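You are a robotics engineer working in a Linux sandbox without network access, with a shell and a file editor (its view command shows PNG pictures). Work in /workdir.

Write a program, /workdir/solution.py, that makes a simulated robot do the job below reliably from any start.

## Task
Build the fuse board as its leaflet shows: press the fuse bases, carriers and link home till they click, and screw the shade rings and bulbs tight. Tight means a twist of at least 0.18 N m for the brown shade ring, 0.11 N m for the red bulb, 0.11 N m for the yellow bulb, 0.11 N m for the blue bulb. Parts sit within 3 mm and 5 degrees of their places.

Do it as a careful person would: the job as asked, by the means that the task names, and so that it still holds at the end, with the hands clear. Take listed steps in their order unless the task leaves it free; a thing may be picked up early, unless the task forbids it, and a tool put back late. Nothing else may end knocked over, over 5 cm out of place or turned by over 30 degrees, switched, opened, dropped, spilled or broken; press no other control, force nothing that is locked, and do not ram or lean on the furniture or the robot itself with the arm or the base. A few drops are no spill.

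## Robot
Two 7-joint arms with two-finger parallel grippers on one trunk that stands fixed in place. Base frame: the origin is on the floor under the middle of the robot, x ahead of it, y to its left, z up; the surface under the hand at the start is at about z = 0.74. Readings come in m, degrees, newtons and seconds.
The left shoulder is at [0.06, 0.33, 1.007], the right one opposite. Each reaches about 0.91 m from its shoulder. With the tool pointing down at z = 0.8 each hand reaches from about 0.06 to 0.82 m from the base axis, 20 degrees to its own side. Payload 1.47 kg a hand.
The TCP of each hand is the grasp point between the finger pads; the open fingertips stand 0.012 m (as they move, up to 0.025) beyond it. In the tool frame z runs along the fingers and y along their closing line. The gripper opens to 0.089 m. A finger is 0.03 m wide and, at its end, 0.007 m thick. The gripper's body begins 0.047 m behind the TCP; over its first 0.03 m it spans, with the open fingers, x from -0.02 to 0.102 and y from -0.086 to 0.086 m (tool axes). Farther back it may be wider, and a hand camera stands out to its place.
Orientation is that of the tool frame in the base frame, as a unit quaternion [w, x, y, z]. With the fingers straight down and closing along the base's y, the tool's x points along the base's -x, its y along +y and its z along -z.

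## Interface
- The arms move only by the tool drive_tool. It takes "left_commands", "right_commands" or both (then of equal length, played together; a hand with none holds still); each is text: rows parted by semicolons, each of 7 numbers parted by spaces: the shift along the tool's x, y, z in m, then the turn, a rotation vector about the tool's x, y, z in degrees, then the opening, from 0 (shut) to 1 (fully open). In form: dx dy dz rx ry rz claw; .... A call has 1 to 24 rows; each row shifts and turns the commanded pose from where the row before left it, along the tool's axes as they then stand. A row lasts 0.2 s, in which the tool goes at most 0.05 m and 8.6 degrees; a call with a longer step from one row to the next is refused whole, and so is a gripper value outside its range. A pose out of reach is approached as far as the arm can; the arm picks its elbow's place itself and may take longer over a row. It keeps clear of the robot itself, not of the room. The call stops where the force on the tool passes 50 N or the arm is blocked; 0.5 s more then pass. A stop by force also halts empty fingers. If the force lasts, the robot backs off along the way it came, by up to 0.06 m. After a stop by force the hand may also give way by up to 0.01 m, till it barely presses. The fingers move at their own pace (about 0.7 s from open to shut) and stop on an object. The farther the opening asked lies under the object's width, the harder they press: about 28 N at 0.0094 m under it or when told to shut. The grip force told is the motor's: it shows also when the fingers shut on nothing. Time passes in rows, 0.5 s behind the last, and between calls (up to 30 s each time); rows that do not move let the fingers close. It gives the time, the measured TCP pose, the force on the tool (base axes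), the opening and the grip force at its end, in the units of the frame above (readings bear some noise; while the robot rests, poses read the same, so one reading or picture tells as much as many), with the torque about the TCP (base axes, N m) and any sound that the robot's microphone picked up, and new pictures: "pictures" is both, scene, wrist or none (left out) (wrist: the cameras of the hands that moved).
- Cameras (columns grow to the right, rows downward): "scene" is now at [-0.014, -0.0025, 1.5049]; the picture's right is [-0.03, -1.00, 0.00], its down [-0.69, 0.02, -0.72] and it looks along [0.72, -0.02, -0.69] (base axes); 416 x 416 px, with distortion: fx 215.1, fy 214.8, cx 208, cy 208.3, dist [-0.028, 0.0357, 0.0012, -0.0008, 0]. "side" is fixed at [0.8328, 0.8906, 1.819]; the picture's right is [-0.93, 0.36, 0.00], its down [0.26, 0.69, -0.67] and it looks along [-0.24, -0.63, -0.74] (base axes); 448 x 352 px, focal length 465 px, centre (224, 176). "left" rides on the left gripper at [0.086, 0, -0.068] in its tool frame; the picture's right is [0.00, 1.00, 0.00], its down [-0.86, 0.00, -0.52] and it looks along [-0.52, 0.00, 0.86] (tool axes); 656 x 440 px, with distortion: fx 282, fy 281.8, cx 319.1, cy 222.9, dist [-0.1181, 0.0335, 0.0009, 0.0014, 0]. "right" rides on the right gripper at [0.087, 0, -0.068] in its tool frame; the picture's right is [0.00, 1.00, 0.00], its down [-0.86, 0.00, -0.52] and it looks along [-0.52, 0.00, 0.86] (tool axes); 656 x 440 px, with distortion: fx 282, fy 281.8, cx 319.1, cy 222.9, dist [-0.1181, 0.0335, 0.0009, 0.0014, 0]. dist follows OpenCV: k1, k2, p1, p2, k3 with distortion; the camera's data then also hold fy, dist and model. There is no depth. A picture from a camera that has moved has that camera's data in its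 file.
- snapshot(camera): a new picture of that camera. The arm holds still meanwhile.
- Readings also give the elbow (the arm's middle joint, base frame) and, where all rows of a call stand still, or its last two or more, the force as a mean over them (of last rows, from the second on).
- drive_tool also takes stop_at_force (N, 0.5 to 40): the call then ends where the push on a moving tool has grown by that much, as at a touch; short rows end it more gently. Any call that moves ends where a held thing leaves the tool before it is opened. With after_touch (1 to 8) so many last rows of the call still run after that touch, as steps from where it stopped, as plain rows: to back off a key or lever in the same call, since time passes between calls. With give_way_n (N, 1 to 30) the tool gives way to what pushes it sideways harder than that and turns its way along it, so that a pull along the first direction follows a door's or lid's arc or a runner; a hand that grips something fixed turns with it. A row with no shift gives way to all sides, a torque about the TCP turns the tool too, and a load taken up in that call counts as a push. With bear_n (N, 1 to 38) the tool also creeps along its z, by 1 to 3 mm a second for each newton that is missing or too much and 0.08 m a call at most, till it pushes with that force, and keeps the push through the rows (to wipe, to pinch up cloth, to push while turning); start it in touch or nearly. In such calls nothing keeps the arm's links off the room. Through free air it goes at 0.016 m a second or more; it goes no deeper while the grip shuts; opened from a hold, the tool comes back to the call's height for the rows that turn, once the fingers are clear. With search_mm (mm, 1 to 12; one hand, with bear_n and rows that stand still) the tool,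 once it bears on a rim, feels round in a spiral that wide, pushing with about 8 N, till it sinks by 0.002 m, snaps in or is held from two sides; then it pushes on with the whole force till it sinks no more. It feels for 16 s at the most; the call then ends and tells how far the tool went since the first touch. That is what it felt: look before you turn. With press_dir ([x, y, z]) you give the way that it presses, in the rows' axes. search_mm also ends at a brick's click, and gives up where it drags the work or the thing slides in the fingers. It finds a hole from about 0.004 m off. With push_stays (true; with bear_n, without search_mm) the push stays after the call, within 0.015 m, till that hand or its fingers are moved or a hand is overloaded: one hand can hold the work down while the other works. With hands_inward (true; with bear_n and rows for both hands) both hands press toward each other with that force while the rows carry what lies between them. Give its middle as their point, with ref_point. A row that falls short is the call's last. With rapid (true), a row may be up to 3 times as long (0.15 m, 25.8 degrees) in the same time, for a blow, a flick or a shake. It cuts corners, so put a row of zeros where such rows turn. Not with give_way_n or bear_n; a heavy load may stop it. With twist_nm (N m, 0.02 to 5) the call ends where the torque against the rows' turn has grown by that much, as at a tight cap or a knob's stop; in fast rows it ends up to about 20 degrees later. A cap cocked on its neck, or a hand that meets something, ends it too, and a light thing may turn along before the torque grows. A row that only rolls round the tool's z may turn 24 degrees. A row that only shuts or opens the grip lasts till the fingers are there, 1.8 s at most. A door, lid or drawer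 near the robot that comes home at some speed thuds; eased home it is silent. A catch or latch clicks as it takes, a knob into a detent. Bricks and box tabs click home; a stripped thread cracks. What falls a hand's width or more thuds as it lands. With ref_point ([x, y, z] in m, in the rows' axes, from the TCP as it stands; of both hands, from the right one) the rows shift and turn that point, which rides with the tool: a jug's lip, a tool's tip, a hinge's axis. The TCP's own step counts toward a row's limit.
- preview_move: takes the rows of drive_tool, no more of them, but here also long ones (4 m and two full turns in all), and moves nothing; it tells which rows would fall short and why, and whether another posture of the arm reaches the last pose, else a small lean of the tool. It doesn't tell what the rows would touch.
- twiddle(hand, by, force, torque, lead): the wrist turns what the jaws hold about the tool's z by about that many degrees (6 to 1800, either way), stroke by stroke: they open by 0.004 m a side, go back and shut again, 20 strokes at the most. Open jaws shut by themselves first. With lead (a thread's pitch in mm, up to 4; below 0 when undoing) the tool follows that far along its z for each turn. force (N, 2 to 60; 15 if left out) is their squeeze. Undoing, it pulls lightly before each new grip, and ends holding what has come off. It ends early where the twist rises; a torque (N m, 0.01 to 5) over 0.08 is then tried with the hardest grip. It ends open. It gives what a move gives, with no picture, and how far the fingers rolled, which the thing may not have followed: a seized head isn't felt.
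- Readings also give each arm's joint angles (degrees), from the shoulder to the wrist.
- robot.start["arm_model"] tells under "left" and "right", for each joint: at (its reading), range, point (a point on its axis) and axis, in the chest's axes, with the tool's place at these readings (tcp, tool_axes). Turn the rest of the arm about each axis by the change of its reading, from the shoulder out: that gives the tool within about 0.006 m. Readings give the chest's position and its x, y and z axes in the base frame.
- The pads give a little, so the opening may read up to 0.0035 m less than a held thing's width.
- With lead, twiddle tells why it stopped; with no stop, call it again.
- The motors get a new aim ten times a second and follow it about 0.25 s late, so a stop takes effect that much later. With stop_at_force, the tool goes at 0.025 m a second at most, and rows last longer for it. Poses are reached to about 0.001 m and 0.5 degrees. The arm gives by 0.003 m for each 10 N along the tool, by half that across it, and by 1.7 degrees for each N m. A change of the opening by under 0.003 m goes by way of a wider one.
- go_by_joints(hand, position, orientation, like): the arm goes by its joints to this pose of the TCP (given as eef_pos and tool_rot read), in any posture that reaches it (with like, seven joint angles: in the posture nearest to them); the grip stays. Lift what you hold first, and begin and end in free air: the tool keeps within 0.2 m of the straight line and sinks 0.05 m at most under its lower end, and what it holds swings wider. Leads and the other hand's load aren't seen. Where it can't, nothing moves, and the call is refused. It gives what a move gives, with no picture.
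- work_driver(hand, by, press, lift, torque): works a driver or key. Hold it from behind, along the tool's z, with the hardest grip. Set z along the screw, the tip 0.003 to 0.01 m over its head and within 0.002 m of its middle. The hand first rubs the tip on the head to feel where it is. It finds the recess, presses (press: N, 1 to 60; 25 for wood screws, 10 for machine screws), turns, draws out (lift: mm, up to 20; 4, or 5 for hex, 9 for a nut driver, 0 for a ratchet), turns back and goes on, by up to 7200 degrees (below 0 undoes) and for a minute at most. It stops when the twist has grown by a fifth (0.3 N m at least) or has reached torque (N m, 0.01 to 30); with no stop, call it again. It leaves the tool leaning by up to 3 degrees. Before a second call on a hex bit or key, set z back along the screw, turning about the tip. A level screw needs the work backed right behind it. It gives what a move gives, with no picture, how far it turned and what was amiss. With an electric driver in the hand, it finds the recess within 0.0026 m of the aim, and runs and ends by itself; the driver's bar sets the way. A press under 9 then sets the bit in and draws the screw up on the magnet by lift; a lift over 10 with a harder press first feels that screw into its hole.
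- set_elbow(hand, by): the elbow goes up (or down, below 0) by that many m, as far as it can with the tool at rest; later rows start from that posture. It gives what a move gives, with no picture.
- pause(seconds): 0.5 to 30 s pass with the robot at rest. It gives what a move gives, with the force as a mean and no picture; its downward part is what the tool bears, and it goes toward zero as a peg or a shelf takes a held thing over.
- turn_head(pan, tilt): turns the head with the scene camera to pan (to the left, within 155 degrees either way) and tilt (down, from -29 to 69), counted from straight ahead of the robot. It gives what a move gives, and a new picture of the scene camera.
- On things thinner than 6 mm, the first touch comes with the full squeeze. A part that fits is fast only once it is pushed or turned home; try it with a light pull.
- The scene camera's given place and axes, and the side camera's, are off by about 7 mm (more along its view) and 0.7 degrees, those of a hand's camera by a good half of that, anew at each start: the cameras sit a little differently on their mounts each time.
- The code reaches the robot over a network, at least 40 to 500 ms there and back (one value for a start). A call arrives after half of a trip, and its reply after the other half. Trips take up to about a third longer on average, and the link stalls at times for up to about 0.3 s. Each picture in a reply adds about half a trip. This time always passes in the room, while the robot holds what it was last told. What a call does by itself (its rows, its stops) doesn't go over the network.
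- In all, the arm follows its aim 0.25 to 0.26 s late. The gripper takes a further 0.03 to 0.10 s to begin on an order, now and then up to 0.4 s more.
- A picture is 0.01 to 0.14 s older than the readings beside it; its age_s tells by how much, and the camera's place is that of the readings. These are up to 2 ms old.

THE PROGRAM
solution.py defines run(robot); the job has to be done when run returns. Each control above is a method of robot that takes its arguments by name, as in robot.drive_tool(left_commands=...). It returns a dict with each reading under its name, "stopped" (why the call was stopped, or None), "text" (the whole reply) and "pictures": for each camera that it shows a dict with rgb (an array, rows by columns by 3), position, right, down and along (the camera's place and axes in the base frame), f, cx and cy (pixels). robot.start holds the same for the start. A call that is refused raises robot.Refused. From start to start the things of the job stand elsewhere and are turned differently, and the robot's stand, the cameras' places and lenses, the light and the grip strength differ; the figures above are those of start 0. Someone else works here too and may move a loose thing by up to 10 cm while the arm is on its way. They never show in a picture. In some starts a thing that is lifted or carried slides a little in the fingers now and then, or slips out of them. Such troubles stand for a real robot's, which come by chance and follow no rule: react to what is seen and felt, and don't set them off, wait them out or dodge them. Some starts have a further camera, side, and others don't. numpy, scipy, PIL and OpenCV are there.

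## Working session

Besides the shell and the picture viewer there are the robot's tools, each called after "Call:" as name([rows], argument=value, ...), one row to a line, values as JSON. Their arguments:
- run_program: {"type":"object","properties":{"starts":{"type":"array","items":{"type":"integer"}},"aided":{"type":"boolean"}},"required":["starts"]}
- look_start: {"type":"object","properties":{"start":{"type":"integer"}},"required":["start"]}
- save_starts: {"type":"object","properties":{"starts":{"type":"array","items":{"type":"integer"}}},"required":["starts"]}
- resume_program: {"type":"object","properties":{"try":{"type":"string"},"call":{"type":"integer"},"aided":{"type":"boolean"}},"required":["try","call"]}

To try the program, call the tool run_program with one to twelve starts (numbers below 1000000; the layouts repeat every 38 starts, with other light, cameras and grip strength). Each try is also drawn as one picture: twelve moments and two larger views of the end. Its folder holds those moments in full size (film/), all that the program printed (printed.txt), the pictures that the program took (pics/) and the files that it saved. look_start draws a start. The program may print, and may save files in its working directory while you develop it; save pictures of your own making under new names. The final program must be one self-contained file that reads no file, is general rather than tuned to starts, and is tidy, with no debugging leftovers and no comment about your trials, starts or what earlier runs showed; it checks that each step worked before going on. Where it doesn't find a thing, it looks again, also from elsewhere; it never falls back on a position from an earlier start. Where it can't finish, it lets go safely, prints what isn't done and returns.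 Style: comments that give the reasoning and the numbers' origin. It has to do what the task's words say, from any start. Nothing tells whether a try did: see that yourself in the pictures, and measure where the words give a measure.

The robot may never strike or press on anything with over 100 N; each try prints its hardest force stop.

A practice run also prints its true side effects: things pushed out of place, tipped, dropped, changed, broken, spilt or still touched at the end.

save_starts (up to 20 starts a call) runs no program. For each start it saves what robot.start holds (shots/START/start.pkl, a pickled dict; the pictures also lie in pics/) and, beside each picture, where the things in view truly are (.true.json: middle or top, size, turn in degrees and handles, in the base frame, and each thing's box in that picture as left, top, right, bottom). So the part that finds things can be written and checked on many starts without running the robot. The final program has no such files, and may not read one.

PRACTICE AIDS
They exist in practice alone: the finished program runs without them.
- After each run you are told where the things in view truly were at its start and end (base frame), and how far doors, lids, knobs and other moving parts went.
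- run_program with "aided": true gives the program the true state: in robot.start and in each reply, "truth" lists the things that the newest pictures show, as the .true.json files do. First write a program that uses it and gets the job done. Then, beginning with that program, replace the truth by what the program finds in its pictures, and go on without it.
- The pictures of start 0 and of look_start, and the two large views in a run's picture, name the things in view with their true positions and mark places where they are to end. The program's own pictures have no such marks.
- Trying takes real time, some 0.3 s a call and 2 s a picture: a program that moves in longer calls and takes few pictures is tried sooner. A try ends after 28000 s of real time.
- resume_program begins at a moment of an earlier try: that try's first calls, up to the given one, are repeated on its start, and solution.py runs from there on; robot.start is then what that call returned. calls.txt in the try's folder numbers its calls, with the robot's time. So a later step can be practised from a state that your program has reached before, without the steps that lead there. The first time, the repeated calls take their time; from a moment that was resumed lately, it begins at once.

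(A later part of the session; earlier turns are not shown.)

View /workdir/runs/028_start26/film.png

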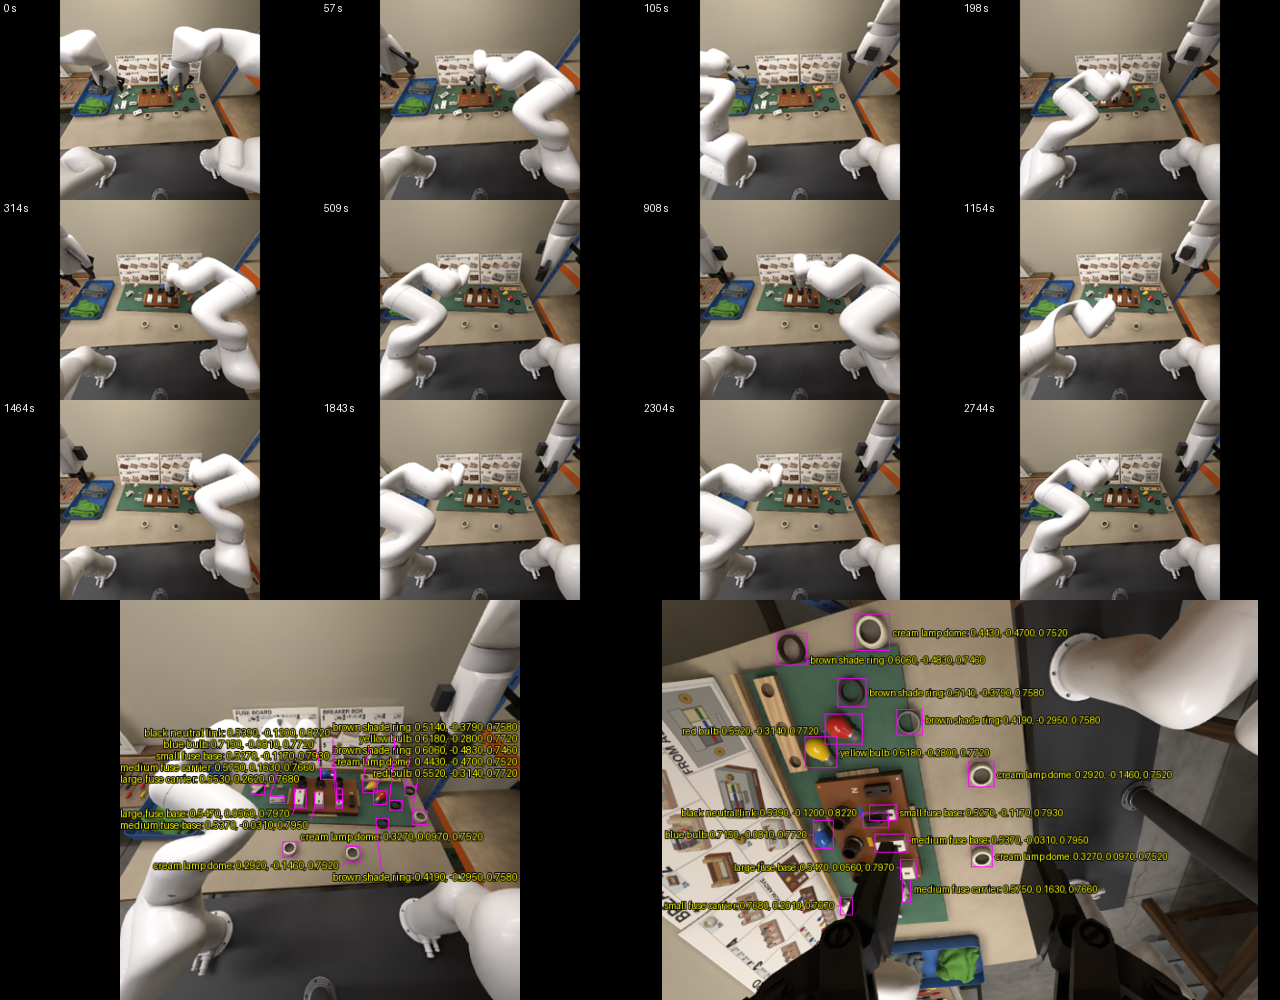

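```bash
cd /workdir && ls && ls src tmp | head -100 && wc -l src/*.py && cat src/m6_motion.py
```

```text
data
dev
mk.sh
pics
runs
shots
solution.py
src
start0
tmp
src:
m0_base.py
m1_models.py
m2_arm.py
m3_terrain.py
m4_view.py
m5_find.py
m6_motion.py
m7_plan.py
m8_job.py
x_debug.py
x_leg.py
x_survey.py
x_track.py

tmp:
a.png
a1.py
a2.py
a3.py
a4.py
a5.py
a6.py
a7.py
a8.py
a9.py
all7.sh
allp.sh
b.png
b.py
board_rough.pkl
bulb20.pk
c1.py
c2.py
c3.py
c4.py
cal.py
cal2.py
cal3.py
cal4.py
cal5.py
close.pk
col.pkl
d1.py
d2.py
d3.py
e.py
e0.png
e1.png
e1.py
e10.png
e11.png
e12.png
e13.png
e14.png
e15.png
e2.png
e3.png
e4.png
e5.png
e6.png
e7.png
e8.png
e9.png
ed.py
f.py
fake.py
g.py
g2.py
g3.py
g4.py
g5.py
k.py
k2.py
k3.py
k4.py
ld.py
lib.py
m.py
mount0.npy
mount_left.npy
mount_right.npy
mount_right2.npy
o.py
o1.txt
o2.txt
p1.py
p2.py
p3.py
p4.py
pp.py
q1.py
q2.py
q3.py
q4.py
q5.py
q6.py
q7.py
r1.py
r2.py
   120 src/m0_base.py
   190 src/m1_models.py
   101 src/m2_arm.py
    56 src/m3_terrain.py
   237 src/m4_view.py
   262 src/m5_find.py
   240 src/m6_motion.py
   173 src/m7_plan.py
   426 src/m8_job.py
    80 src/x_debug.py
    17 src/x_leg.py
    54 src/x_survey.py
    10 src/x_track.py
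  1966 total

# ---------------------------------------------------------------- moving an arm

PARKED = 146, 33, -157, 100, 11, 112  # the hand high up in front of its shoulder, clear of the other arm's work


class Arm:
    """One arm with its hand and camera: readings, straight moves, and checked travel by the joints."""

    def __init__(self, job, name):
        self.job, self.name, self.mount = job, name, CAMERA
        self.chain = Chain(job.reading['arm_model'][name], np.array(job.reading['chest position']))
        self.opening = self.gap  # the gap last asked for
        self.aim = None  # the pose last asked for, while the arm is known to follow it
        self.shunned = []  # tool poses at which something went wrong
        self.trail = []  # the last postures that it went through, which offer a way back
        self.part, self.grip = None, None  # what it holds, and how: a GRIP array of one
        self.missed = False  # whether that part has missed its place since it was picked
        self.clicked = False  # whether a catch has been heard to take

    def read(self, key):
        return np.array(self.job.reading[f'{self.name}_{key}'], float)

    @property
    def pose(self):
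        pose = shift(1000 * self.read('eef_pos'))
        pose[:3, :3] = Rotation.from_quat(np.roll(self.read('tool_rot'), -1)).as_matrix()
        return pose

    @property
    def gap(self):
        return 1000 * float(self.read('finger_gap'))

    @property
    def joints(self):
        return self.read('joint angles')

    @property
    def hold(self):
        """The tool's pose in the frame of the part that it holds."""
        return self.grip['tool'][0]

    @property
    def commanded(self):
        """Every move ends some 0.4 mm off at random. Counting rows from the aim keeps that from adding up."""
        return self.pose if self.aim is None else self.aim

    def order(self, name, **arguments):
        """A call that moves the arm, and after which what it holds has to be still there."""
        reply = self.job.call(name, **arguments)
        self.aim = None
        for sound in re.findall('snap|pop', ' '.join(re.findall('heard:.*', reply['text']))):
            self.clicked, fitted = sound == 'snap', [part for part in self.job.parts if part.fast and part.kind.stage < 2]
            if sound == 'pop' and fitted:  # a catch has let go again
                min(fitted, key=lambda part: length(origin(part.pose - self.pose))).fast = False
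        if self.part and ('left the tool' in (reply['stopped'] or '') or self.gap < self.grip['width'][0] - 4.5):
            part, self.part = self.part, None
            part.pose, part.doubtful = self.pose @ inv(self.hold), True
            self.set_gap(self.grip['width'][0] + SPARE)  # so that it is not dragged along if it hangs by a corner
            if name == 'drive_tool':
                self.back_off()
            raise Trouble(f'the {part.kind.name} slipped out of the fingers')
        return reply

    def drive(self, poses, step=25.0, **options):
        """Runs straight from pose to pose, in rows of at most `step` mm and 8 degrees. True if it was stopped."""
        rows = []
        for start, end in zip([self.commanded, *poses], poses):
            way, angles = origin(end) - origin(start), turn_of(inv(start) @ end)
            shares = np.linspace(0, 1, int(max(length(way) / step, length(angles) / 8)) + 2)[:, None]
            path = shift(shares * way) @ start @ turn(shares * angles)
            steps = inv(path[:-1]) @ path[1:]
            rows += [' '.join(f'{value:.6f}' for value in (*origin(row) / 1000, *turn_of(row), min(self.opening / 89, 1))) for row in steps]
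        for first in range(0, len(rows), 24):
            if self.order('drive_tool', **{f'{self.name}_commands': ';'.join(rows[first:first + 24])}, **options)['stopped']:
                return True
        give = 2.2 + 0.3 * length(self.read('wrist_force'))  # the arm yields by up to 0.3 mm a newton
        if 'bear_n' not in options and length(origin(self.pose - poses[-1])) < give:
            self.aim = poses[-1]
        return False

    def slide(self, target, step=25.0, **options):
        return self.drive([target], step, **options)

    def lower(self, depth, step, force):
        """Goes straight down till it meets that force; the stop takes the push off again. True if it did."""
        return self.slide(shift(-depth * Z) @ self.commanded, step, stop_at_force=force)

    def feel_for_hole(self, force):
        self.drive([self.commanded] * 2, bear_n=force, press_dir=(-self.pose[2, :3]).tolist(), search_mm=3)

    def press(self):
        """Pushes till a catch clicks. The bases take about 7 N, the carriers' clips up to 15."""
        for force in (18, 30):
            if not self.clicked:
                self.lower(35, 2, force)
                self.job.note('pressed', force, origin(self.pose), self.clicked, self.read('wrist_force'))

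    def set_gap(self, opening):
        known, self.opening = self.aim, max(opening, 0)
        self.slide(self.commanded)
        self.aim = known

    def back_off(self):
        self.slide(self.commanded @ shift(-BACK * Z), 12)

    def let_go(self):
        self.part = None
        self.set_gap(self.grip['width'][0] + SPARE)
        self.back_off()

    def put_away(self):
        """The last resort with a part in the hand: straight down till it touches, and open."""
        self.part.doubtful = True
        self.lower(250, 3, 4)
        self.let_go()

    def load_points(self):
        """Points on the hand and on what it holds, in the tool frame."""
        points = [finger_points(self.gap), PALM]
        return np.vstack(points + ([moved(inv(self.hold), self.part.kind.shape.sparse)] if self.part else []))

    def bodies(self, joints):
        """Middles of balls, about 60 mm in radius, that cover the arm and its hand."""
        tools, housings = self.chain.forward(joints)
        return np.concatenate([housings, moved(tools, np.outer((-40, -110, -180), Z))], -2)

    def obstacle(self, joints):
        """The same with the column that the arm stands on."""
        return np.vstack([self.bodies(joints), self.chain.shoulder - np.outer((0, 100, 200), Z)])

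    def postures(self, tools, terrain):
        """Joint angles and strain for tool poses; the strain is inf where the arm's links would touch."""
        joints, strain = self.chain.solve(tools)
        fine = np.isfinite(strain)
        bodies, parked = self.bodies(joints[fine]), self.job.other(self).obstacle(np.r_[PARKED, 0])
        apart = length(bodies[:, :, None] - parked).min((1, 2))
        strain[fine] += np.where((terrain.arm_room(bodies[:, :-3]) > 0) & (apart > 160), 0, np.inf)
        for tool in self.shunned:
            strain += 2 * ((length(origin(tools - tool)) < 12) & (np.einsum('nij,ij->n', tools[:, :3, :3], tool[:3, :3]) > 2.9))
        return joints, strain

    def leg_is_clear(self, start, end, terrain, points):
        count = int(abs(end - start).max() / 6 + abs(end - start)[:4].max()) + 3
        tools, housings = self.chain.forward(np.linspace(start, end, count))
        other = self.job.other(self).obstacle(self.job.other(self).joints)
        hand, links = (length(own[:, :, None] - other).min((1, 2)) for own in (moved(tools, points[::4]), housings))
        rooms = np.array([terrain.travel_room(tools, points), terrain.arm_room(housings), hand - 95, links - 125])
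        return np.all(rooms.min(1) >= np.minimum(rooms[:, [0, -1]].min(1) - 1, 0))  # or no tighter than at its ends

    def stopovers(self, tool, terrain):
        """Postures, each with a cost, in which the arm is pitched up about its shoulder from a tool pose (which lifts
        the hand even at the end of its reach), and maybe also swung to its own side, away from the other arm."""
        shoulder, (ups, swings) = self.chain.shoulder, grid((1, 3, 6, 10, 16, 25, 40), (0, 30)).T
        pitched = turn_about(shoulder, unit(np.cross(origin(tool) - shoulder, Z)), ups) @ tool
        joints, strain = self.postures(turn_about(shoulder, Z, self.chain.outward * swings) @ pitched, terrain)
        return [(ups[i] + swings[i] + 1, joints[i]) for i in np.flatnonzero(np.isfinite(strain))]

    def travel(self, target, joints, terrain):
        """Goes by the joints, on the cheapest clear route. That is a low one, so that a part that slips does not fall far."""
        costs, stops = zip((0, self.joints), (0, joints), (90, np.r_[PARKED, joints[6]]), *[(60, stop) for stop in self.trail],
                           *self.stopovers(self.pose, terrain), *self.stopovers(target, terrain))
        points, routes, reached = self.load_points(), [(0, [0])], set()
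        while routes:
            cost, route = heapq.heappop(routes)
            if route[-1] in reached or route[1:] and not self.leg_is_clear(stops[route[-2]], stops[route[-1]], terrain, points):
                continue
            if route[-1] == 1:
                for index in route[1:-1]:
                    self.leg(stops[index])
                return self.leg(joints, target)
            reached.add(route[-1])
            for index, toll in enumerate(costs):
                heapq.heappush(routes, (cost + toll, route + [index]))
        self.shunned.append(target)
        raise Trouble(f'no clear way for the {self.name} arm')

    def go(self, target, terrain):
        """A short way is a straight move; a longer one goes by the joints."""
        change = inv(self.pose) @ target
        if length(origin(change)) < 25 and length(turn_of(change)) < 20:
            return self.slide(target)
        joints, strain = self.postures(target[None], terrain)
        if np.isinf(strain[0]):
            raise Trouble(f'out of the {self.name} arm\'s reach')
        self.travel(target, joints[0], terrain)

    def leg(self, joints, target=None, splits=3):
        """One move by the joints. The robot refuses a swing that dips or strays far, so that goes in halves.
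        An eighth of it is short enough to be driven in a straight line, if the robot still refuses."""
        tools = self.chain.forward(np.linspace(self.joints, joints, 9))[0]
        way, target = origin(tools), tools[-1] if target is None else target
        stray, stopped = length(way - np.linspace(way[0], way[-1], 9)).max(), None
        if not splits or (stray < 120 and way[:, 2].min() > way[[0, -1], 2].min() - 30):
            try:
                stopped = bool(self.order('go_by_joints', hand=self.name, position=(origin(target) / 1000).tolist(),
                                          orientation=quaternion(target), like=joints.tolist())['stopped'])
            except self.job.robot.Refused:
                stopped = None if splits else self.slide(target, stop_at_force=10)
        if stopped is None:
            self.leg((self.joints + joints) / 2, splits=splits - 1)
            return self.leg(joints, target, splits - 1)
        if stopped or length(origin(self.pose - target)) > 8:
            self.shunned.append(target)
            raise Trouble(f'the {self.name} arm did not get through')
        self.aim, self.trail = target, self.trail[-9:] + [joints]

    def tuck(self):
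        """Parks the arm from any first posture. The hand stays high while the upper arm is nearly upright."""
        first = self.joints[0]
        for posture in ((first, 0, 15 - first, 100, 0, 80), (PARKED[0], 12, -140, 100, 0, 85), PARKED):
            self.leg(np.r_[posture, self.joints[6]])

    def picture(self):
        self.job.call('pause', seconds=0.5)  # a picture is up to 0.14 s old, so the arm has to be at rest
        return View(self.job.call('snapshot', camera=self.name)['pictures'][self.name], self)

    def look(self, spot, offset, terrain, wrist=None):
        """A picture of a spot from about `offset` away, with the last joint near `wrist` if that is given.
        The spot comes 12 degrees off the camera's axis, on the side that the fingers leave free."""
        homeward = unit((self.chain.shoulder - spot - offset) * (1, 1, 0))
        pulls, rolls = grid(np.arange(0, 241, 30), np.arange(0, 360, 15)).T
        eyes = spot + offset + pulls[:, None] * homeward
        sight = unit(spot - eyes)
        aimed = turn(unit(np.cross(Z, sight + 1e-4 * X)), np.degrees(np.arccos(sight[:, 2])))
        tools = shift(eyes) @ aimed @ turn(Z, rolls) @ turn(X, -12) @ inv(self.mount)
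        joints, cost = self.postures(tools, terrain)
        cost += pulls / 30 + abs(joints - self.joints)[:, :6].max(1) / 60
        cost += abs(joints[:, 6] - (self.joints[6] if wrist is None else wrist)) / 60
        cost[terrain.travel_room(tools, self.load_points()) < 10] = np.inf
        best = np.argmin(cost)
        if np.isinf(cost[best]):
            raise Trouble('no place to look from')
        self.travel(tools[best], joints[best], terrain)
        return self.picture()

    def park(self, terrain):
        joints = np.r_[PARKED, self.joints[6]]
        if abs(joints - self.joints).max() > 15:
            self.travel(self.chain.forward(joints)[0], joints, terrain)
```

```bash
cd /workdir && cat src/m0_base.py src/m1_models.py src/m2_arm.py src/m3_terrain.py
```

```text
"""Builds the fuse board in the leaflet's order: bases, link and carriers, domes, rings, bulbs.

The hand cameras are calibrated on the board's print, and the parts are found by matching their
shapes to several pictures. Each part is picked with a grip that also suits its place; where there
is none, it is first set down elsewhere, turned or within the other arm's reach.

Lengths are in mm, angles in degrees, poses are 4x4 matrices in the robot's base frame.
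"""
import heapq
import itertools
import re

import cv2
import numpy as np
from scipy import ndimage
from scipy.spatial.transform import Rotation

cv2.setNumThreads(1)
X, Y, Z = np.eye(3)
inv = np.linalg.inv


class Trouble(Exception):
    """A step did not go as planned; the job looks again and makes a new plan."""


# ---------------------------------------------------------------- geometry

def length(v):
    return np.sqrt(np.sum(np.square(v), axis=-1))


def unit(v):
    return v / np.maximum(length(v), 1e-9)[..., None]


def dot(a, b):
    return np.sum(a * b, axis=-1)


def shift(offset):
    pose = np.broadcast_to(np.eye(4), np.shape(offset)[:-1] + (4, 4)).copy()
    pose[..., :3, 3] = offset
    return pose


def turn(axis, degrees=1.0):
    """Rotation by axis * degrees (both may be arrays) about the origin."""
    vector = np.radians(degrees)[..., None] * np.asarray(axis, float)
    pose = shift(np.zeros(vector.shape))
    pose[..., :3, :3] = Rotation.from_rotvec(vector.reshape(-1, 3)).as_matrix().reshape(vector.shape + (3,))
    return pose


def turn_about(point, axis, degrees=1.0):
    return shift(point) @ turn(axis, degrees) @ shift(-np.asarray(point))


def turn_of(pose):
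    """The rotation vector of a pose, in degrees."""
    return np.degrees(Rotation.from_matrix(pose[..., :3, :3]).as_rotvec())


def quaternion(pose):
    return np.roll(Rotation.from_matrix(pose[:3, :3]).as_quat(), 1).tolist()


def origin(pose):
    return pose[..., :3, 3]


def moved(pose, points):
    return points @ np.swapaxes(pose[..., :3, :3], -1, -2) + pose[..., None, :3, 3]


def lean(pose):
    """How far a pose's z axis is from pointing up."""
    return np.degrees(np.arccos(np.clip(pose[..., 2, 2], -1, 1)))


def grid(*axes):
    return np.stack(np.meshgrid(*axes, indexing='ij'), -1).reshape(-1, len(axes)).astype(float)


def spread_out(points, count):
    """A choice of points, each as far as can be from those before it."""
    chosen, gaps = [], length(points)
    for _ in range(count):
        chosen.append(points[np.argmax(gaps)])
        gaps = np.minimum(gaps if chosen[1:] else np.inf, length(points - chosen[-1]))
    return np.array(chosen)


def upright(directions):
    """The least turns that bring the directions to point up."""
    axes = unit(np.cross(directions + 1e-6 * X, Z))
    return turn(axes, np.degrees(np.arccos(np.clip(unit(directions)[..., 2], -1, 1))))


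def corners(box):
    return grid(box[0:2], box[2:4], box[4:6])


def segment(a, b, count):
    """Points along a straight edge, clear of its ends, each with the edge's direction."""
    a, b = np.asarray(a, float), np.asarray(b, float)
    points = a + (np.arange(count)[:, None] + 0.5) / count * (b - a)
    return np.hstack([points, np.tile(unit(b - a), (count, 1))])


def circle(radius, z, count, centre=(0, 0)):
    a = np.arange(count) * 2 * np.pi / count
    c, s = np.cos(a), np.sin(a)
    return np.c_[centre[0] + radius * c, centre[1] + radius * s, 0 * a + z, -s, c, 0 * a]


def rectangle(centre, half_x, half_y, spacing):
    ring = np.array(centre) + np.array([(-1, -1, 0), (1, -1, 0), (1, 1, 0), (-1, 1, 0)]) * (half_x, half_y, 0)
    return np.vstack([segment(a, b, int(length(b - a) / spacing) + 2) for a, b in zip(ring, np.roll(ring, -1, 0))])


# ---------------------------------------------------------------- the kit and the bench, as measured

UNSURE, LIGHT, DARK, GREY, RED, YELLOW, BLUE, BARE, BEIGE = range(9)  # what a pixel shows; brass is yellow
VOXELS = (100, 100, 90)  # 1 mm cells about a shape's middle


class Shape:
    """A solid made of boxes (x0, x1, y0, y1, z0, z1), or turned from a profile of (radius, z) points.
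    Paint is a list of (box, colour); marks are edges that are only printed or sunk into the surface."""

    def __init__(self, colour, boxes=(), profile=(), creases=(), paint=(), marks=(), roundings=(0,)):
        self.colour, self.boxes, self.profile = colour, np.array(boxes, float), np.array(profile, float)
        self.round = len(profile) > 0
        cells = grid(*[np.arange(n) - n / 2 + 0.5 for n in VOXELS])
        within = lambda box, radius=0.0: length(cells - np.clip(cells, box[0::2] + radius, box[1::2] - radius)) <= 0.85 * radius
        edges = [np.hstack([mark, np.tile(np.r_[Z, Z, 0], (len(mark), 1))]) for mark in marks]
        if self.round:
            section = np.zeros((900, 720), np.uint8)
            cv2.fillPoly(section, [np.round(10 * (self.profile + (0, 45))).astype(np.int32)], 1)
            solid = section[(10 * (cells[:, 2] + 45)).astype(int), (10 * length(cells[:, :2])).astype(int)] > 0
            self.hull = np.vstack([circle(r, z, 24)[:, :3] for r, z in profile])
            edges += [np.hstack([circle(*profile[i], 28), np.zeros((28, 7))]) for i in creases]
        else:
            solid = np.any([within(box, radius) for box, radius in zip(self.boxes, roundings)], 0)
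            self.hull = np.vstack([corners(box) for box in self.boxes])
            for (box, radius), axis, sides in itertools.product(zip(self.boxes, roundings), range(3), grid((0, 1), (0, 1))):
                box, across = box.reshape(3, 2) + (radius, -radius), [(axis + 1) % 3, (axis + 2) % 3]
                ends = box.T.copy()
                ends[:, across] = box[across, sides.astype(int)]
                if np.ptp(box[axis]) > 4:  # each edge point carries the normals of its two faces, and its rounding
                    points = segment(*ends, int(np.ptp(box[axis]) / 5) + 2)
                    normals = np.eye(3)[across] * (2 * sides[:, None] - 1)
                    edges.append(np.hstack([points, np.tile(np.r_[normals.ravel(), radius], (len(points), 1))]))
        colours = solid * np.uint8(colour)
        for box, tint in paint:
            colours[solid & within(np.array(box))] = tint
        self.cells = colours.reshape(VOXELS)
        self.edges = np.vstack(edges) if edges else np.zeros((0, 13))
        skin = solid & ~np.all([np.roll(self.cells, s, a) for a in range(3) for s in (-1, 1)], 0).ravel()
        self.skin, self.skin_colours = cells[skin], colours[skin]
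        self.sparse = np.vstack([self.hull, self.skin[::len(self.skin) // 90]])
        self.radius = length(self.hull).max()
        probes = np.random.default_rng(0).uniform(self.hull.min(0) - 7, self.hull.max(0) + 7, (4000, 3))
        near = lambda gap: self.contains(probes[:, None] + gap * unit(grid(*[(-1, 0, 1)] * 3)))
        self.core = spread_out(probes[near(0.9).all(1)], 70)  # points inside it, and points 3 to 6 mm outside
        self.shell = spread_out(probes[near(6).any(1) & ~near(3).any(1)], 70)

    def contains(self, points):
        index = np.clip(points + np.array(VOXELS) / 2, 0, np.array(VOXELS) - 1).astype(int)
        return self.cells[index[..., 0], index[..., 1], index[..., 2]] > 0

    def outline(self, eye):
        """The edge points (with directions) that can be seen from a point in the shape's frame."""
        edges, sight = self.edges, unit(eye - self.edges[:, :3])
        if self.round:  # add the points where the line of sight grazes the curved wall
            a, b = self.profile, np.roll(self.profile, -1, 0)
            r, z = np.vstack([0.75 * a + 0.25 * b, 0.25 * a + 0.75 * b]).T
            dr, dz = np.tile(unit(b - a), (2, 1)).T
            cosine = (dz * r - dr * (z - eye[2])) / (dz * length(eye[:2]) + 1e-9)
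            edges = edges[:, :6]
            for side in (-1, 1):
                angle = np.arctan2(eye[1], eye[0]) + side * np.arccos(np.clip(cosine, -1, 1))
                c, s = np.cos(angle), np.sin(angle)
                edges = np.vstack([edges, np.c_[r * c, r * s, z, dr * c, dr * s, dz][(abs(cosine) < 1) & (dz > 0)]])
            if self.colour >= RED:  # a bulb's glass is a ball, whose outline is a circle from any side
                near = 22 / length(eye - GLOBE)
                rim = carried(shift(GLOBE) @ inv(upright(eye - GLOBE)), circle(22 * np.sqrt(1 - near ** 2), 22 * near, 36))
                edges = np.vstack([edges[edges[:, 2] < 3], rim[rim[:, 2] > 3]])
        else:
            first, second = dot(sight, edges[:, 6:9])[:, None], dot(sight, edges[:, 9:12])[:, None]
            grazed = unit(np.where(first * second < 0, abs(second) * edges[:, 6:9] + abs(first) * edges[:, 9:12], edges[:, 6:9] + edges[:, 9:12]))
            edges = np.hstack([edges[:, :3] + edges[:, 12:] * grazed, edges[:, 3:6]])[np.maximum(first, second)[:, 0] > 0.05]
        rays = edges[:, None, :3] + unit(eye - edges[:, :3])[:, None] * np.arange(1.5, 70, 1.5)[:, None]
        return edges[self.contains(rays).sum(1) < (3 if self.round else 2)]


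class Kind:
    """What a part is and how it is fitted. `homes` are its places in the board's frame. It meets the rim
    of its place `entry` mm above home, and the thread, if it has one, `thread` mm above. `faces` are
    the boxes that the pads may close on, each with its axis; `stances` the turns in which it can be set down."""

    def __init__(self, name, stage, shape, homes, entry, faces, stances, thread=0.0, twist=0.0):
        self.name, self.stage, self.shape, self.homes = name, stage, shape, homes
        self.entry, self.stances, self.thread, self.twist = entry, turn(stances), thread, twist
        self.perches = []  # poses on the board in which it may be set down too
        self.grips = np.concatenate([grips_on(shape, axis, np.array(box)) for axis, box in faces])
        self.symmetry = turn(Z, np.arange(0, 360, 15 if shape.round else 180))
        ups = np.vstack([circle(np.sin(a), np.cos(a), int(24 * np.sin(a)) + 1)[:, :3] for a in np.radians(np.arange(0, 181, 15))])
        if shape.round:  # the ways it may lie, 15 degrees apart; long parts do not stand on end
            self.rests = inv(upright(ups[ups[:, 2] > -0.3]))
        else:
            ups = ups[(abs(ups[:, 1]) < 0.55) & (ups[:, 0] > -0.01) & (ups[:, 2] > (-2 if stage else -0.1))]
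            self.rests = (turn(Z, np.arange(0, 360, 15))[:, None] @ upright(ups)).reshape(-1, 4, 4)

    def oddness(self, poses):
        """0 where the part leans as it usually does (the mat's edge adds up to 20 degrees), up to 1 where not."""
        usual = np.r_[0, lean(self.stances) * (self.stage in (1, 4))]
        return np.clip(abs(lean(poses)[..., None] - usual).min(-1) / 15 - 1.2, 0, 1)


def centred(width, depth, z0, z1, y=0.0):
    return -width / 2, width / 2, y - depth / 2, y + depth / 2, z0, z1


# The board's frame has its origin in the middle of the board's top, x away from the robot.
COLUMNS = {RED: 105.2, YELLOW: 18.1, BLUE: -69.1}
FUSE_ROW, TAB_ROW, LAMP_ROW, NEUTRAL = -45.15, 11.85, 55.0, -128.0
TABLE_TOP, MAT_TOP = -42.0, -30.0
GLOBE = np.array([0, 0, 14.6])  # the middle of a bulb's glass
STAGES = 'bases', 'link and carriers', 'domes', 'rings', 'bulbs'


def base_kind(name, column, width, depth, height):
    """A block with two brass-lined slots in its top."""
    top, pitch = height / 2, 0.3 * depth
    marks = [rectangle((0, y, top + 0.2), 3.8, 5.9, 3) for y in (-pitch, pitch)]
    shape = Shape(LIGHT, [centred(width, depth, -top, top)], marks=marks, roundings=(0.6,))
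    faces = [(axis, shape.boxes[0]) for axis in (X, Y, Z, -Z)]
    return Kind(name, 0, shape, [shift((FUSE_ROW, column, top)) @ turn(Z, 90)], 8.5, faces, [0 * X, 90 * X, 90 * Y])


def carrier_kind(name, column, floor, width, depth, plate, label):
    """Two blades 12 long, a plate, and a handle 18 high; `floor` is the top of what it plugs into."""
    top, handle = (30 + plate) / 2, (14, 0.65 * depth)
    boxes = [centred(width, depth, 12 - top, top - 18), centred(*handle, top - 18, top)]
    blades = [centred(2, 12, -top, 12 - top, y) for y in np.array([-0.3, 0.3]) * (depth + 4)]
    paint = [(blade, YELLOW) for blade in blades] + [(centred(7.6, 20, top - 1, top), label)]
    shape = Shape(DARK if label == DARK else LIGHT, boxes + blades, paint=paint, roundings=(1.1, 2.5, 0.2, 0.2),
                  marks=[rectangle((0, 0, top + 0.2), 3.8, 10, 3)] * (label != DARK))
    faces = [(axis, box) for box in shape.boxes[:2] for axis in (X, Y)] + [(axis, shape.boxes[0]) for axis in (Z, -Z)]
    # It rests on the plate's edge and either the handle or, unless it is as narrow as the link, the blades.
    tilts = np.degrees([np.arctan2(18, (handle[0] - width) / 2), np.arctan2(12, width / 2 - 1)])[:1 if label == DARK else 2]
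    kind = Kind(name, 1, shape, [shift((FUSE_ROW, column, floor + top - 12)) @ turn(Z, 90)], 12, faces, np.outer(tilts, Y))
    if depth < 55:  # the pads span a short one's blades, so it can be held between those and the handle as it lies
        for axis, angle in itertools.product((Z, -Z), (-10, 10)):
            grips = grips_on(shape, axis, np.array(centred(8, 28, -top, top)))
            grips['tool'], grips['cost'] = turn(Y, angle) @ grips['tool'], grips['cost'] + 3.5
            kind.grips = np.r_[kind.grips, grips[grips['cost'] < 5]]
    if label == DARK:  # laid across its block, the link has room under its ends for a hand that comes in low
        kind.perches = [shift((FUSE_ROW, column, floor + 10.7)) @ turn(Z, yaw) @ shift(-6 * X) @ kind.stances[0] for yaw in (0, 180)]
    return kind


def bulb_kind(name, colour):
    globe = [(22 * np.cos(a), GLOBE[2] + 22 * np.sin(a)) for a in np.radians(np.arange(-30, 91, 15))]
    profile = [(0, -36.5), (9, -36.5), (13, -32), (13, -16), (13.8, -12), (16.7, -4), (18.8, 1)] + globe[1:]
    shape = Shape(colour, profile=profile, paint=[(centred(40, 40, -40, -16), GREY)])
    home = shift((LAMP_ROW, COLUMNS[colour], 57))
    faces = [(Y, centred(16, 44, 6.6, 22.6)), (Y, centred(8, 26, -32, -18))]  # the cap serves where the glass is hemmed in
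    kind = Kind(name, 4, shape, [home], 21, faces, [0 * Y, 77 * Y], thread=9.6, twist=0.11)
    sight = unit(origin(kind.grips['tool'] @ CAMERA) - GLOBE)[:, 2]  # seen from within 35 degrees of its axis, a bulb's tilt does not show
    kind.grips['cost'] += np.interp(sight, (0.7, 0.85), (0, 2.5)) + (kind.grips['width'] < 30)
    return kind


def kit():
    holders = lambda z: [shift((LAMP_ROW, y, z)) for y in COLUMNS.values()]
    dome = Shape(LIGHT, creases=(0, 1, 4, 5), profile=[(25.3, -12), (28.8, -12), (28.8, 0), (28.2, 6),
                                                       (24.9, 12), (19.6, 12), (19.6, 9), (25, 4)])
    ring = Shape(DARK, creases=(0, 1, 4, 5), profile=[(19.2, -6.5), (23.5, -6.5), (25.3, -5), (25.3, 5), (23.5, 6.5), (19.2, 6.5)])
    return [base_kind('large fuse base', COLUMNS[RED], 40, 86, 30),
            base_kind('medium fuse base', COLUMNS[YELLOW], 33, 70, 26),
            base_kind('small fuse base', COLUMNS[BLUE], 27, 56, 22),
            carrier_kind('neutral link', NEUTRAL, 18, 22, 52, 6, DARK),
            carrier_kind('large fuse carrier', COLUMNS[RED], 30, 38, 82, 8, RED),
            carrier_kind('medium fuse carrier', COLUMNS[YELLOW], 26, 31, 66, 8, YELLOW),
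            carrier_kind('small fuse carrier', COLUMNS[BLUE], 22, 25, 52, 8, BLUE),
            Kind('lamp dome', 2, dome, holders(12), 41, [(Y, centred(6, 57.2, -8, 3))], [0 * Y, 94 * Y]),
            Kind('shade ring', 3, ring, holders(30), 17, [(Y, centred(6, 50, -5, 5))], [0 * Y], thread=6.6, twist=0.18),
            bulb_kind('red bulb', RED), bulb_kind('yellow bulb', YELLOW), bulb_kind('blue bulb', BLUE)]


# What stands fixed round the board, in its frame, each box with the surface that a camera sees on it.
UNKNOWN, TABLE, MAT, BOARD, WOOD = range(5)
BENCH = [((-385, 190, -520, 700, -60, TABLE_TOP), TABLE), ((-140, 190, -400, 400, -42, MAT_TOP), MAT),
         ((-100, 100, -155, 155, -30, 0), BOARD),
         ((-113, -101, -62, 62, -30, -20), WOOD), ((101, 113, -62, 62, -30, -20), WOOD),  # the board's stops
         ((-50, 50, 156, 168, -30, -20), WOOD), ((-50, 50, -168, -156, -30, -20), WOOD),
         ((180, 190, -400, 400, -30, -5), WOOD), ((108, 152, -385, -185, -30, -12), WOOD),  # rail, bulb rack
         ((47, 63, 337, 363, -30, -16), WOOD), ((47, 63, 269, 295, -30, -16), WOOD),  # rests for the carriers
         ((47, 63, 202, 228, -30, -16), WOOD), ((135, 151, 269, 295, -30, -16), WOOD),
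         ((-73, -17, -140, -116, 0, 18), UNKNOWN),  # the neutral block
         ((-156, 282, 409, 700, -42, 14), UNKNOWN), ((-140, 270, 445, 690, -42, 45), UNKNOWN)]  # bin, cloths in it
SHELF_END, SHELF_FACE = -15.0, -540.0  # a tall shelf fills the corner short of this x and y
MAT_COLOUR = -0.38, -0.02, -0.42  # log of red/green, blue/green and green, less the table's
RACK_HOLES = (130, -209), (130, -285), (130, -361)
HOLDER_STEPS = (24.0, 6.6), (18.5, 41.0)  # radius and height of a lamp holder's flange and tube
LEAFLET_FOOT, LEAFLET_SLOPE = 202.5, 1.74  # the leaflets lean back from behind the rail


# ---------------------------------------------------------------- arm and hand

FULL_GAP = 88.9
PAD_LENGTH, PAD_HALF_WIDTH = 38.0, 15.0
CAMERA = shift((86.5, 0, -67.5)) @ turn(Y, -31.1) @ turn(Z, 90)  # nominal mount, from the task's figures


def tip(gap):
    """How far the fingertips stand beyond the TCP: they swing on 55 mm links as the hand shuts."""
    return np.sqrt(55.0 ** 2 - (gap / 2 - 9.0) ** 2) - 30.04


# Points on the outside of a finger, from its tip's inner edge: the pad, 7 thick, the rib behind it, the links.
FINGER = np.vstack([grid(np.linspace(-15, 15, 5), (0, 7), [0]), grid((-15, 15), (0, 7), (-7, -15, -26, -38)),
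                    grid((-8, 8), [13.5], (-11, -20, -30)), grid((-14, 14), (0, 17), [-42]),
                    grid((-8, 8), [26], [-51]), grid((-8, 8), [34], [-60])])
# The rest of the hand in the tool frame: its body, the box on its back, the camera and the flange.
PALM = np.vstack([grid((-20, 0, 18, 36), np.linspace(-52, 52, 7), [-47]), grid((-28, 37), np.linspace(-50, 50, 5), [-85]),
                  grid((-20, 25), (-56, 56), (-70, -100)), grid([-58], (-16, 16), (-80, -100, -120)),
                  *[grid([x], (-14, 14), [z]) for x, z in ((73, -77), (86, -70), (99, -65), (113, -87), (55, -103))],
                  *[circle(radius, z, 8)[:, :3] for radius, z in ((48, -150), (55, -200), (55, -290))]])


def finger_points(gap):
    """Both fingers with their knuckles in the tool frame, for one gap or an array of them."""
    gap = np.asarray(gap, float)[..., None, None]
    knuckle = grid((-8, 8), [55], [-35]) + 0.37 * gap * (Y - Z)
    side = np.concatenate([FINGER + gap / 2 * Y + tip(gap) * Z, knuckle], -2)
    return np.concatenate([side, side * (1, -1, 1)], -2)


SWIVEL = 28.0  # keeps the elbow's housing off the shelf, which may stand 120 mm beside the shoulder
# Balls that cover an arm's housings with all joints at zero: link, ahead, outward, up (from the shoulder), radius.
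HOUSINGS = [(2, 26, 10, 150, 65), (2, 52, 0, 293, 65), (2, 52, 62, 293, 58), (3, -25, 0, 420, 58),
            (4, -25, 45, 550, 55), (4, -25, 45, 635, 55), (5, -101, 0, 635, 55)]


class Chain:
    """An arm's kinematics. The seventh freedom is fixed by swinging the elbow inward by SWIVEL."""

    def __init__(self, model, chest):
        self.range = np.array(model['range'], float)
        self.axes, self.points = unit(np.array(model['axis'], float)), 1000 * (np.array(model['point']) + chest)
        self.tool = shift(1000 * (np.array(model['tcp']) + chest))
        self.tool[:3, :3] = Rotation.from_matrix(np.transpose(model['tool_axes'])).as_matrix()
        links = self.links(-np.array(model['at']))  # from here on everything refers to all joints at zero
        self.axes = np.array([link[:3, :3] @ axis for link, axis in zip(links, self.axes)])
        self.points = np.array([moved(link, point[None])[0] for link, point in zip(links, self.points)])
        self.tool = links[6] @ self.tool
        self.shoulder, elbow, wrist = self.points[[0, 3, 4]]
        self.upper, self.fore = elbow - self.shoulder, wrist - elbow
        self.wrist_out, _, self.wrist_down = abs(origin(self.tool) - wrist)
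        self.outward = np.sign(self.shoulder[1])

    def links(self, joints):
        poses = [np.eye(4)]
        for i in range(7):
            poses.append(poses[-1] @ turn_about(self.points[i], self.axes[i], joints[..., i]))
        return poses[1:]

    def forward(self, joints):
        """The tool's pose and the middles of the housings."""
        links = self.links(joints)
        middles = [moved(links[i], self.shoulder + [(x, y * self.outward, z)]) for i, x, y, z, _ in HOUSINGS]
        return links[6] @ self.tool, np.concatenate(middles, -2)

    def solve(self, tools):
        """Joint angles for an array of tool poses, and a strain that is inf where they are out of reach."""
        def roll_axis(link, direction):  # a link's roll axis misses the elbow, so it is askew to the link
            return unit(link[2] * direction - link[0] * np.cross(side, direction))

        z, swivel = tools[:, :3, 2], np.radians(-self.outward * SWIVEL)
        flange = origin(tools) - self.wrist_down * z
        upper, fore = length(self.upper), length(self.fore)
        wrist = flange - self.wrist_out * unit((flange - self.shoulder) * (1, 1, 0))
        for _ in range(14):  # the wrist sits off the tool's axis, on the side that the forearm decides
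            span = length(wrist - self.shoulder)
            out = (wrist - self.shoulder) / span[:, None]
            side = unit(np.cross(Z, out))
            side = np.cos(swivel) * side - np.sin(swivel) * np.cross(out, side)
            bend = np.arccos(np.clip((upper ** 2 + span ** 2 - fore ** 2) / (2 * upper * span), -1, 1))[:, None]
            elbow = self.shoulder + upper * (np.cos(bend) * out + np.sin(bend) * np.cross(out, side))
            hinge = np.cross(roll_axis(self.fore, wrist - elbow), z)
            spread = length(hinge)
            hinge = unit(hinge) * np.where(dot(hinge, side) < 0, -1, 1)[:, None]
            miss = flange - self.wrist_out * np.cross(z, hinge) - wrist
            wrist = wrist + 0.8 * miss
        raised = roll_axis(self.upper, elbow - self.shoulder)
        joints, rotation = np.zeros((len(tools), 7)), np.eye(3)
        for i, (start, end) in enumerate(((Y, np.cross(Z, raised)), (Z, raised), (Y, side), (self.fore, wrist - elbow),
                                          (Y, hinge), (self.tool[:3, 2], z), (self.tool[:3, 0], tools[:, :3, 0]))):
            axis, start = rotation @ self.axes[i], rotation @ start
            joints[:, i] = np.degrees(np.arctan2(dot(np.cross(start, end), axis), dot(start, end)))
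            rotation = rotation @ turn(self.axes[i], joints[:, i])[:, :3, :3]
        # The model is good to 6 mm, and a stretched arm or a straight wrist follows lines badly.
        spare = upper + fore - span
        room = np.minimum(joints - self.range[:, 0], self.range[:, 1] - joints).min(1)
        fine = (length(miss) < 1) & (spare > 9) & (span > 230) & (spread > 0.3) & (room > 8) & (abs(joints[:, 4]) < 95)
        strain = np.maximum(1 - spare / 35, 0) + np.maximum(1 - spread / 0.5, 0) + np.maximum(1 - room / 30, 0)
        return joints, np.where(fine, strain, np.inf)

class Terrain:
    """The height of everything on the bench, on a 1 mm grid in the board's frame. Whatever lies
    below that height counts as solid, which suits a hand that always comes from above.
    `daring` takes that many mm off the margins that the hand keeps."""
    LOW, SIZE = np.array([-560, -640]), (1000, 1400)

    def __init__(self, board, parts=(), daring=0.0):
        self.to_board, self.daring = inv(board), daring
        ahead = np.arange(self.SIZE[0])[:, None] + self.LOW[0] - LEAFLET_FOOT
        heights = np.full(self.SIZE, TABLE_TOP, np.float32) + np.float32(LEAFLET_SLOPE * np.maximum(ahead, 0))
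        self.surfaces = np.full(self.SIZE, UNKNOWN, np.uint8)
        for box, surface in BENCH:
            (x0, y0), (x1, y1) = np.maximum(np.reshape(box[:4], (2, 2)).T - self.LOW, 0).astype(int)
            heights[x0:x1, y0:y1] = np.maximum(heights[x0:x1, y0:y1], box[5])
            self.surfaces[x0:x1, y0:y1] = surface
        discs = [((LAMP_ROW, y), *step) for y in COLUMNS.values() for step in HOLDER_STEPS]
        for centre, radius, top in discs + [(hole, 15, MAT_TOP + 3) for hole in RACK_HOLES]:
            for plan, value in ((heights, top), (self.surfaces, UNKNOWN)):
                cv2.circle(plan, np.round(centre - self.LOW)[::-1].astype(int), round(radius), value, -1)
        for part in parts:
            index, z = self.cells(moved(part.pose, part.kind.shape.skin))
            np.maximum.at(heights, index, z + 0.5)
        discs = {gap: cv2.getStructuringElement(cv2.MORPH_ELLIPSE, (2 * gap + 1,) * 2) for gap in (2, 7)}
        self.heights = {gap: cv2.dilate(heights, disc) for gap, disc in discs.items()}
        self.heights.update({0: heights, -2: cv2.erode(heights, discs[2])})

    def cells(self, points):
        points = moved(self.to_board, points)
        index = np.clip(points[..., :2] - self.LOW, 0, np.array(self.SIZE) - 1).astype(int)
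        return (index[..., 0], index[..., 1]), points[..., 2]

    def above(self, points, gap):
        """Each point's height over all that stands within `gap` (-2, 0, 2 or 7 mm) of it sideways."""
        index, z = self.cells(points)
        return np.minimum(z - self.heights[gap][index], self.off_shelf(points) - gap)

    def off_shelf(self, points):
        return (moved(self.to_board, points)[..., :2] - (SHELF_END, SHELF_FACE)).max(-1)

    def arm_room(self, housings):
        """Room left for the arm's housings, which are high up, so that only shelf and leaflets matter."""
        radii = np.array(HOUSINGS)[:, 4]
        return np.minimum(self.off_shelf(housings) - radii, self.above(housings, 7) - 2 * radii).min(-1)

    def finger_room(self, tools, opening, gap=2):
        """Room left (mm, below 0 where it is too tight) for fingers that work close to things."""
        return self.above(moved(tools, finger_points(opening)), gap).min(-1) - 1.2 + self.daring

    def palm_room(self, tools):
        return self.above(moved(tools, PALM), 7).min(-1) - 6 + self.daring

    def travel_room(self, tools, points):
        """The same for points that ride on the tool while the arm travels."""
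        return self.above(moved(tools, points), 7).min(-1) - 10
```

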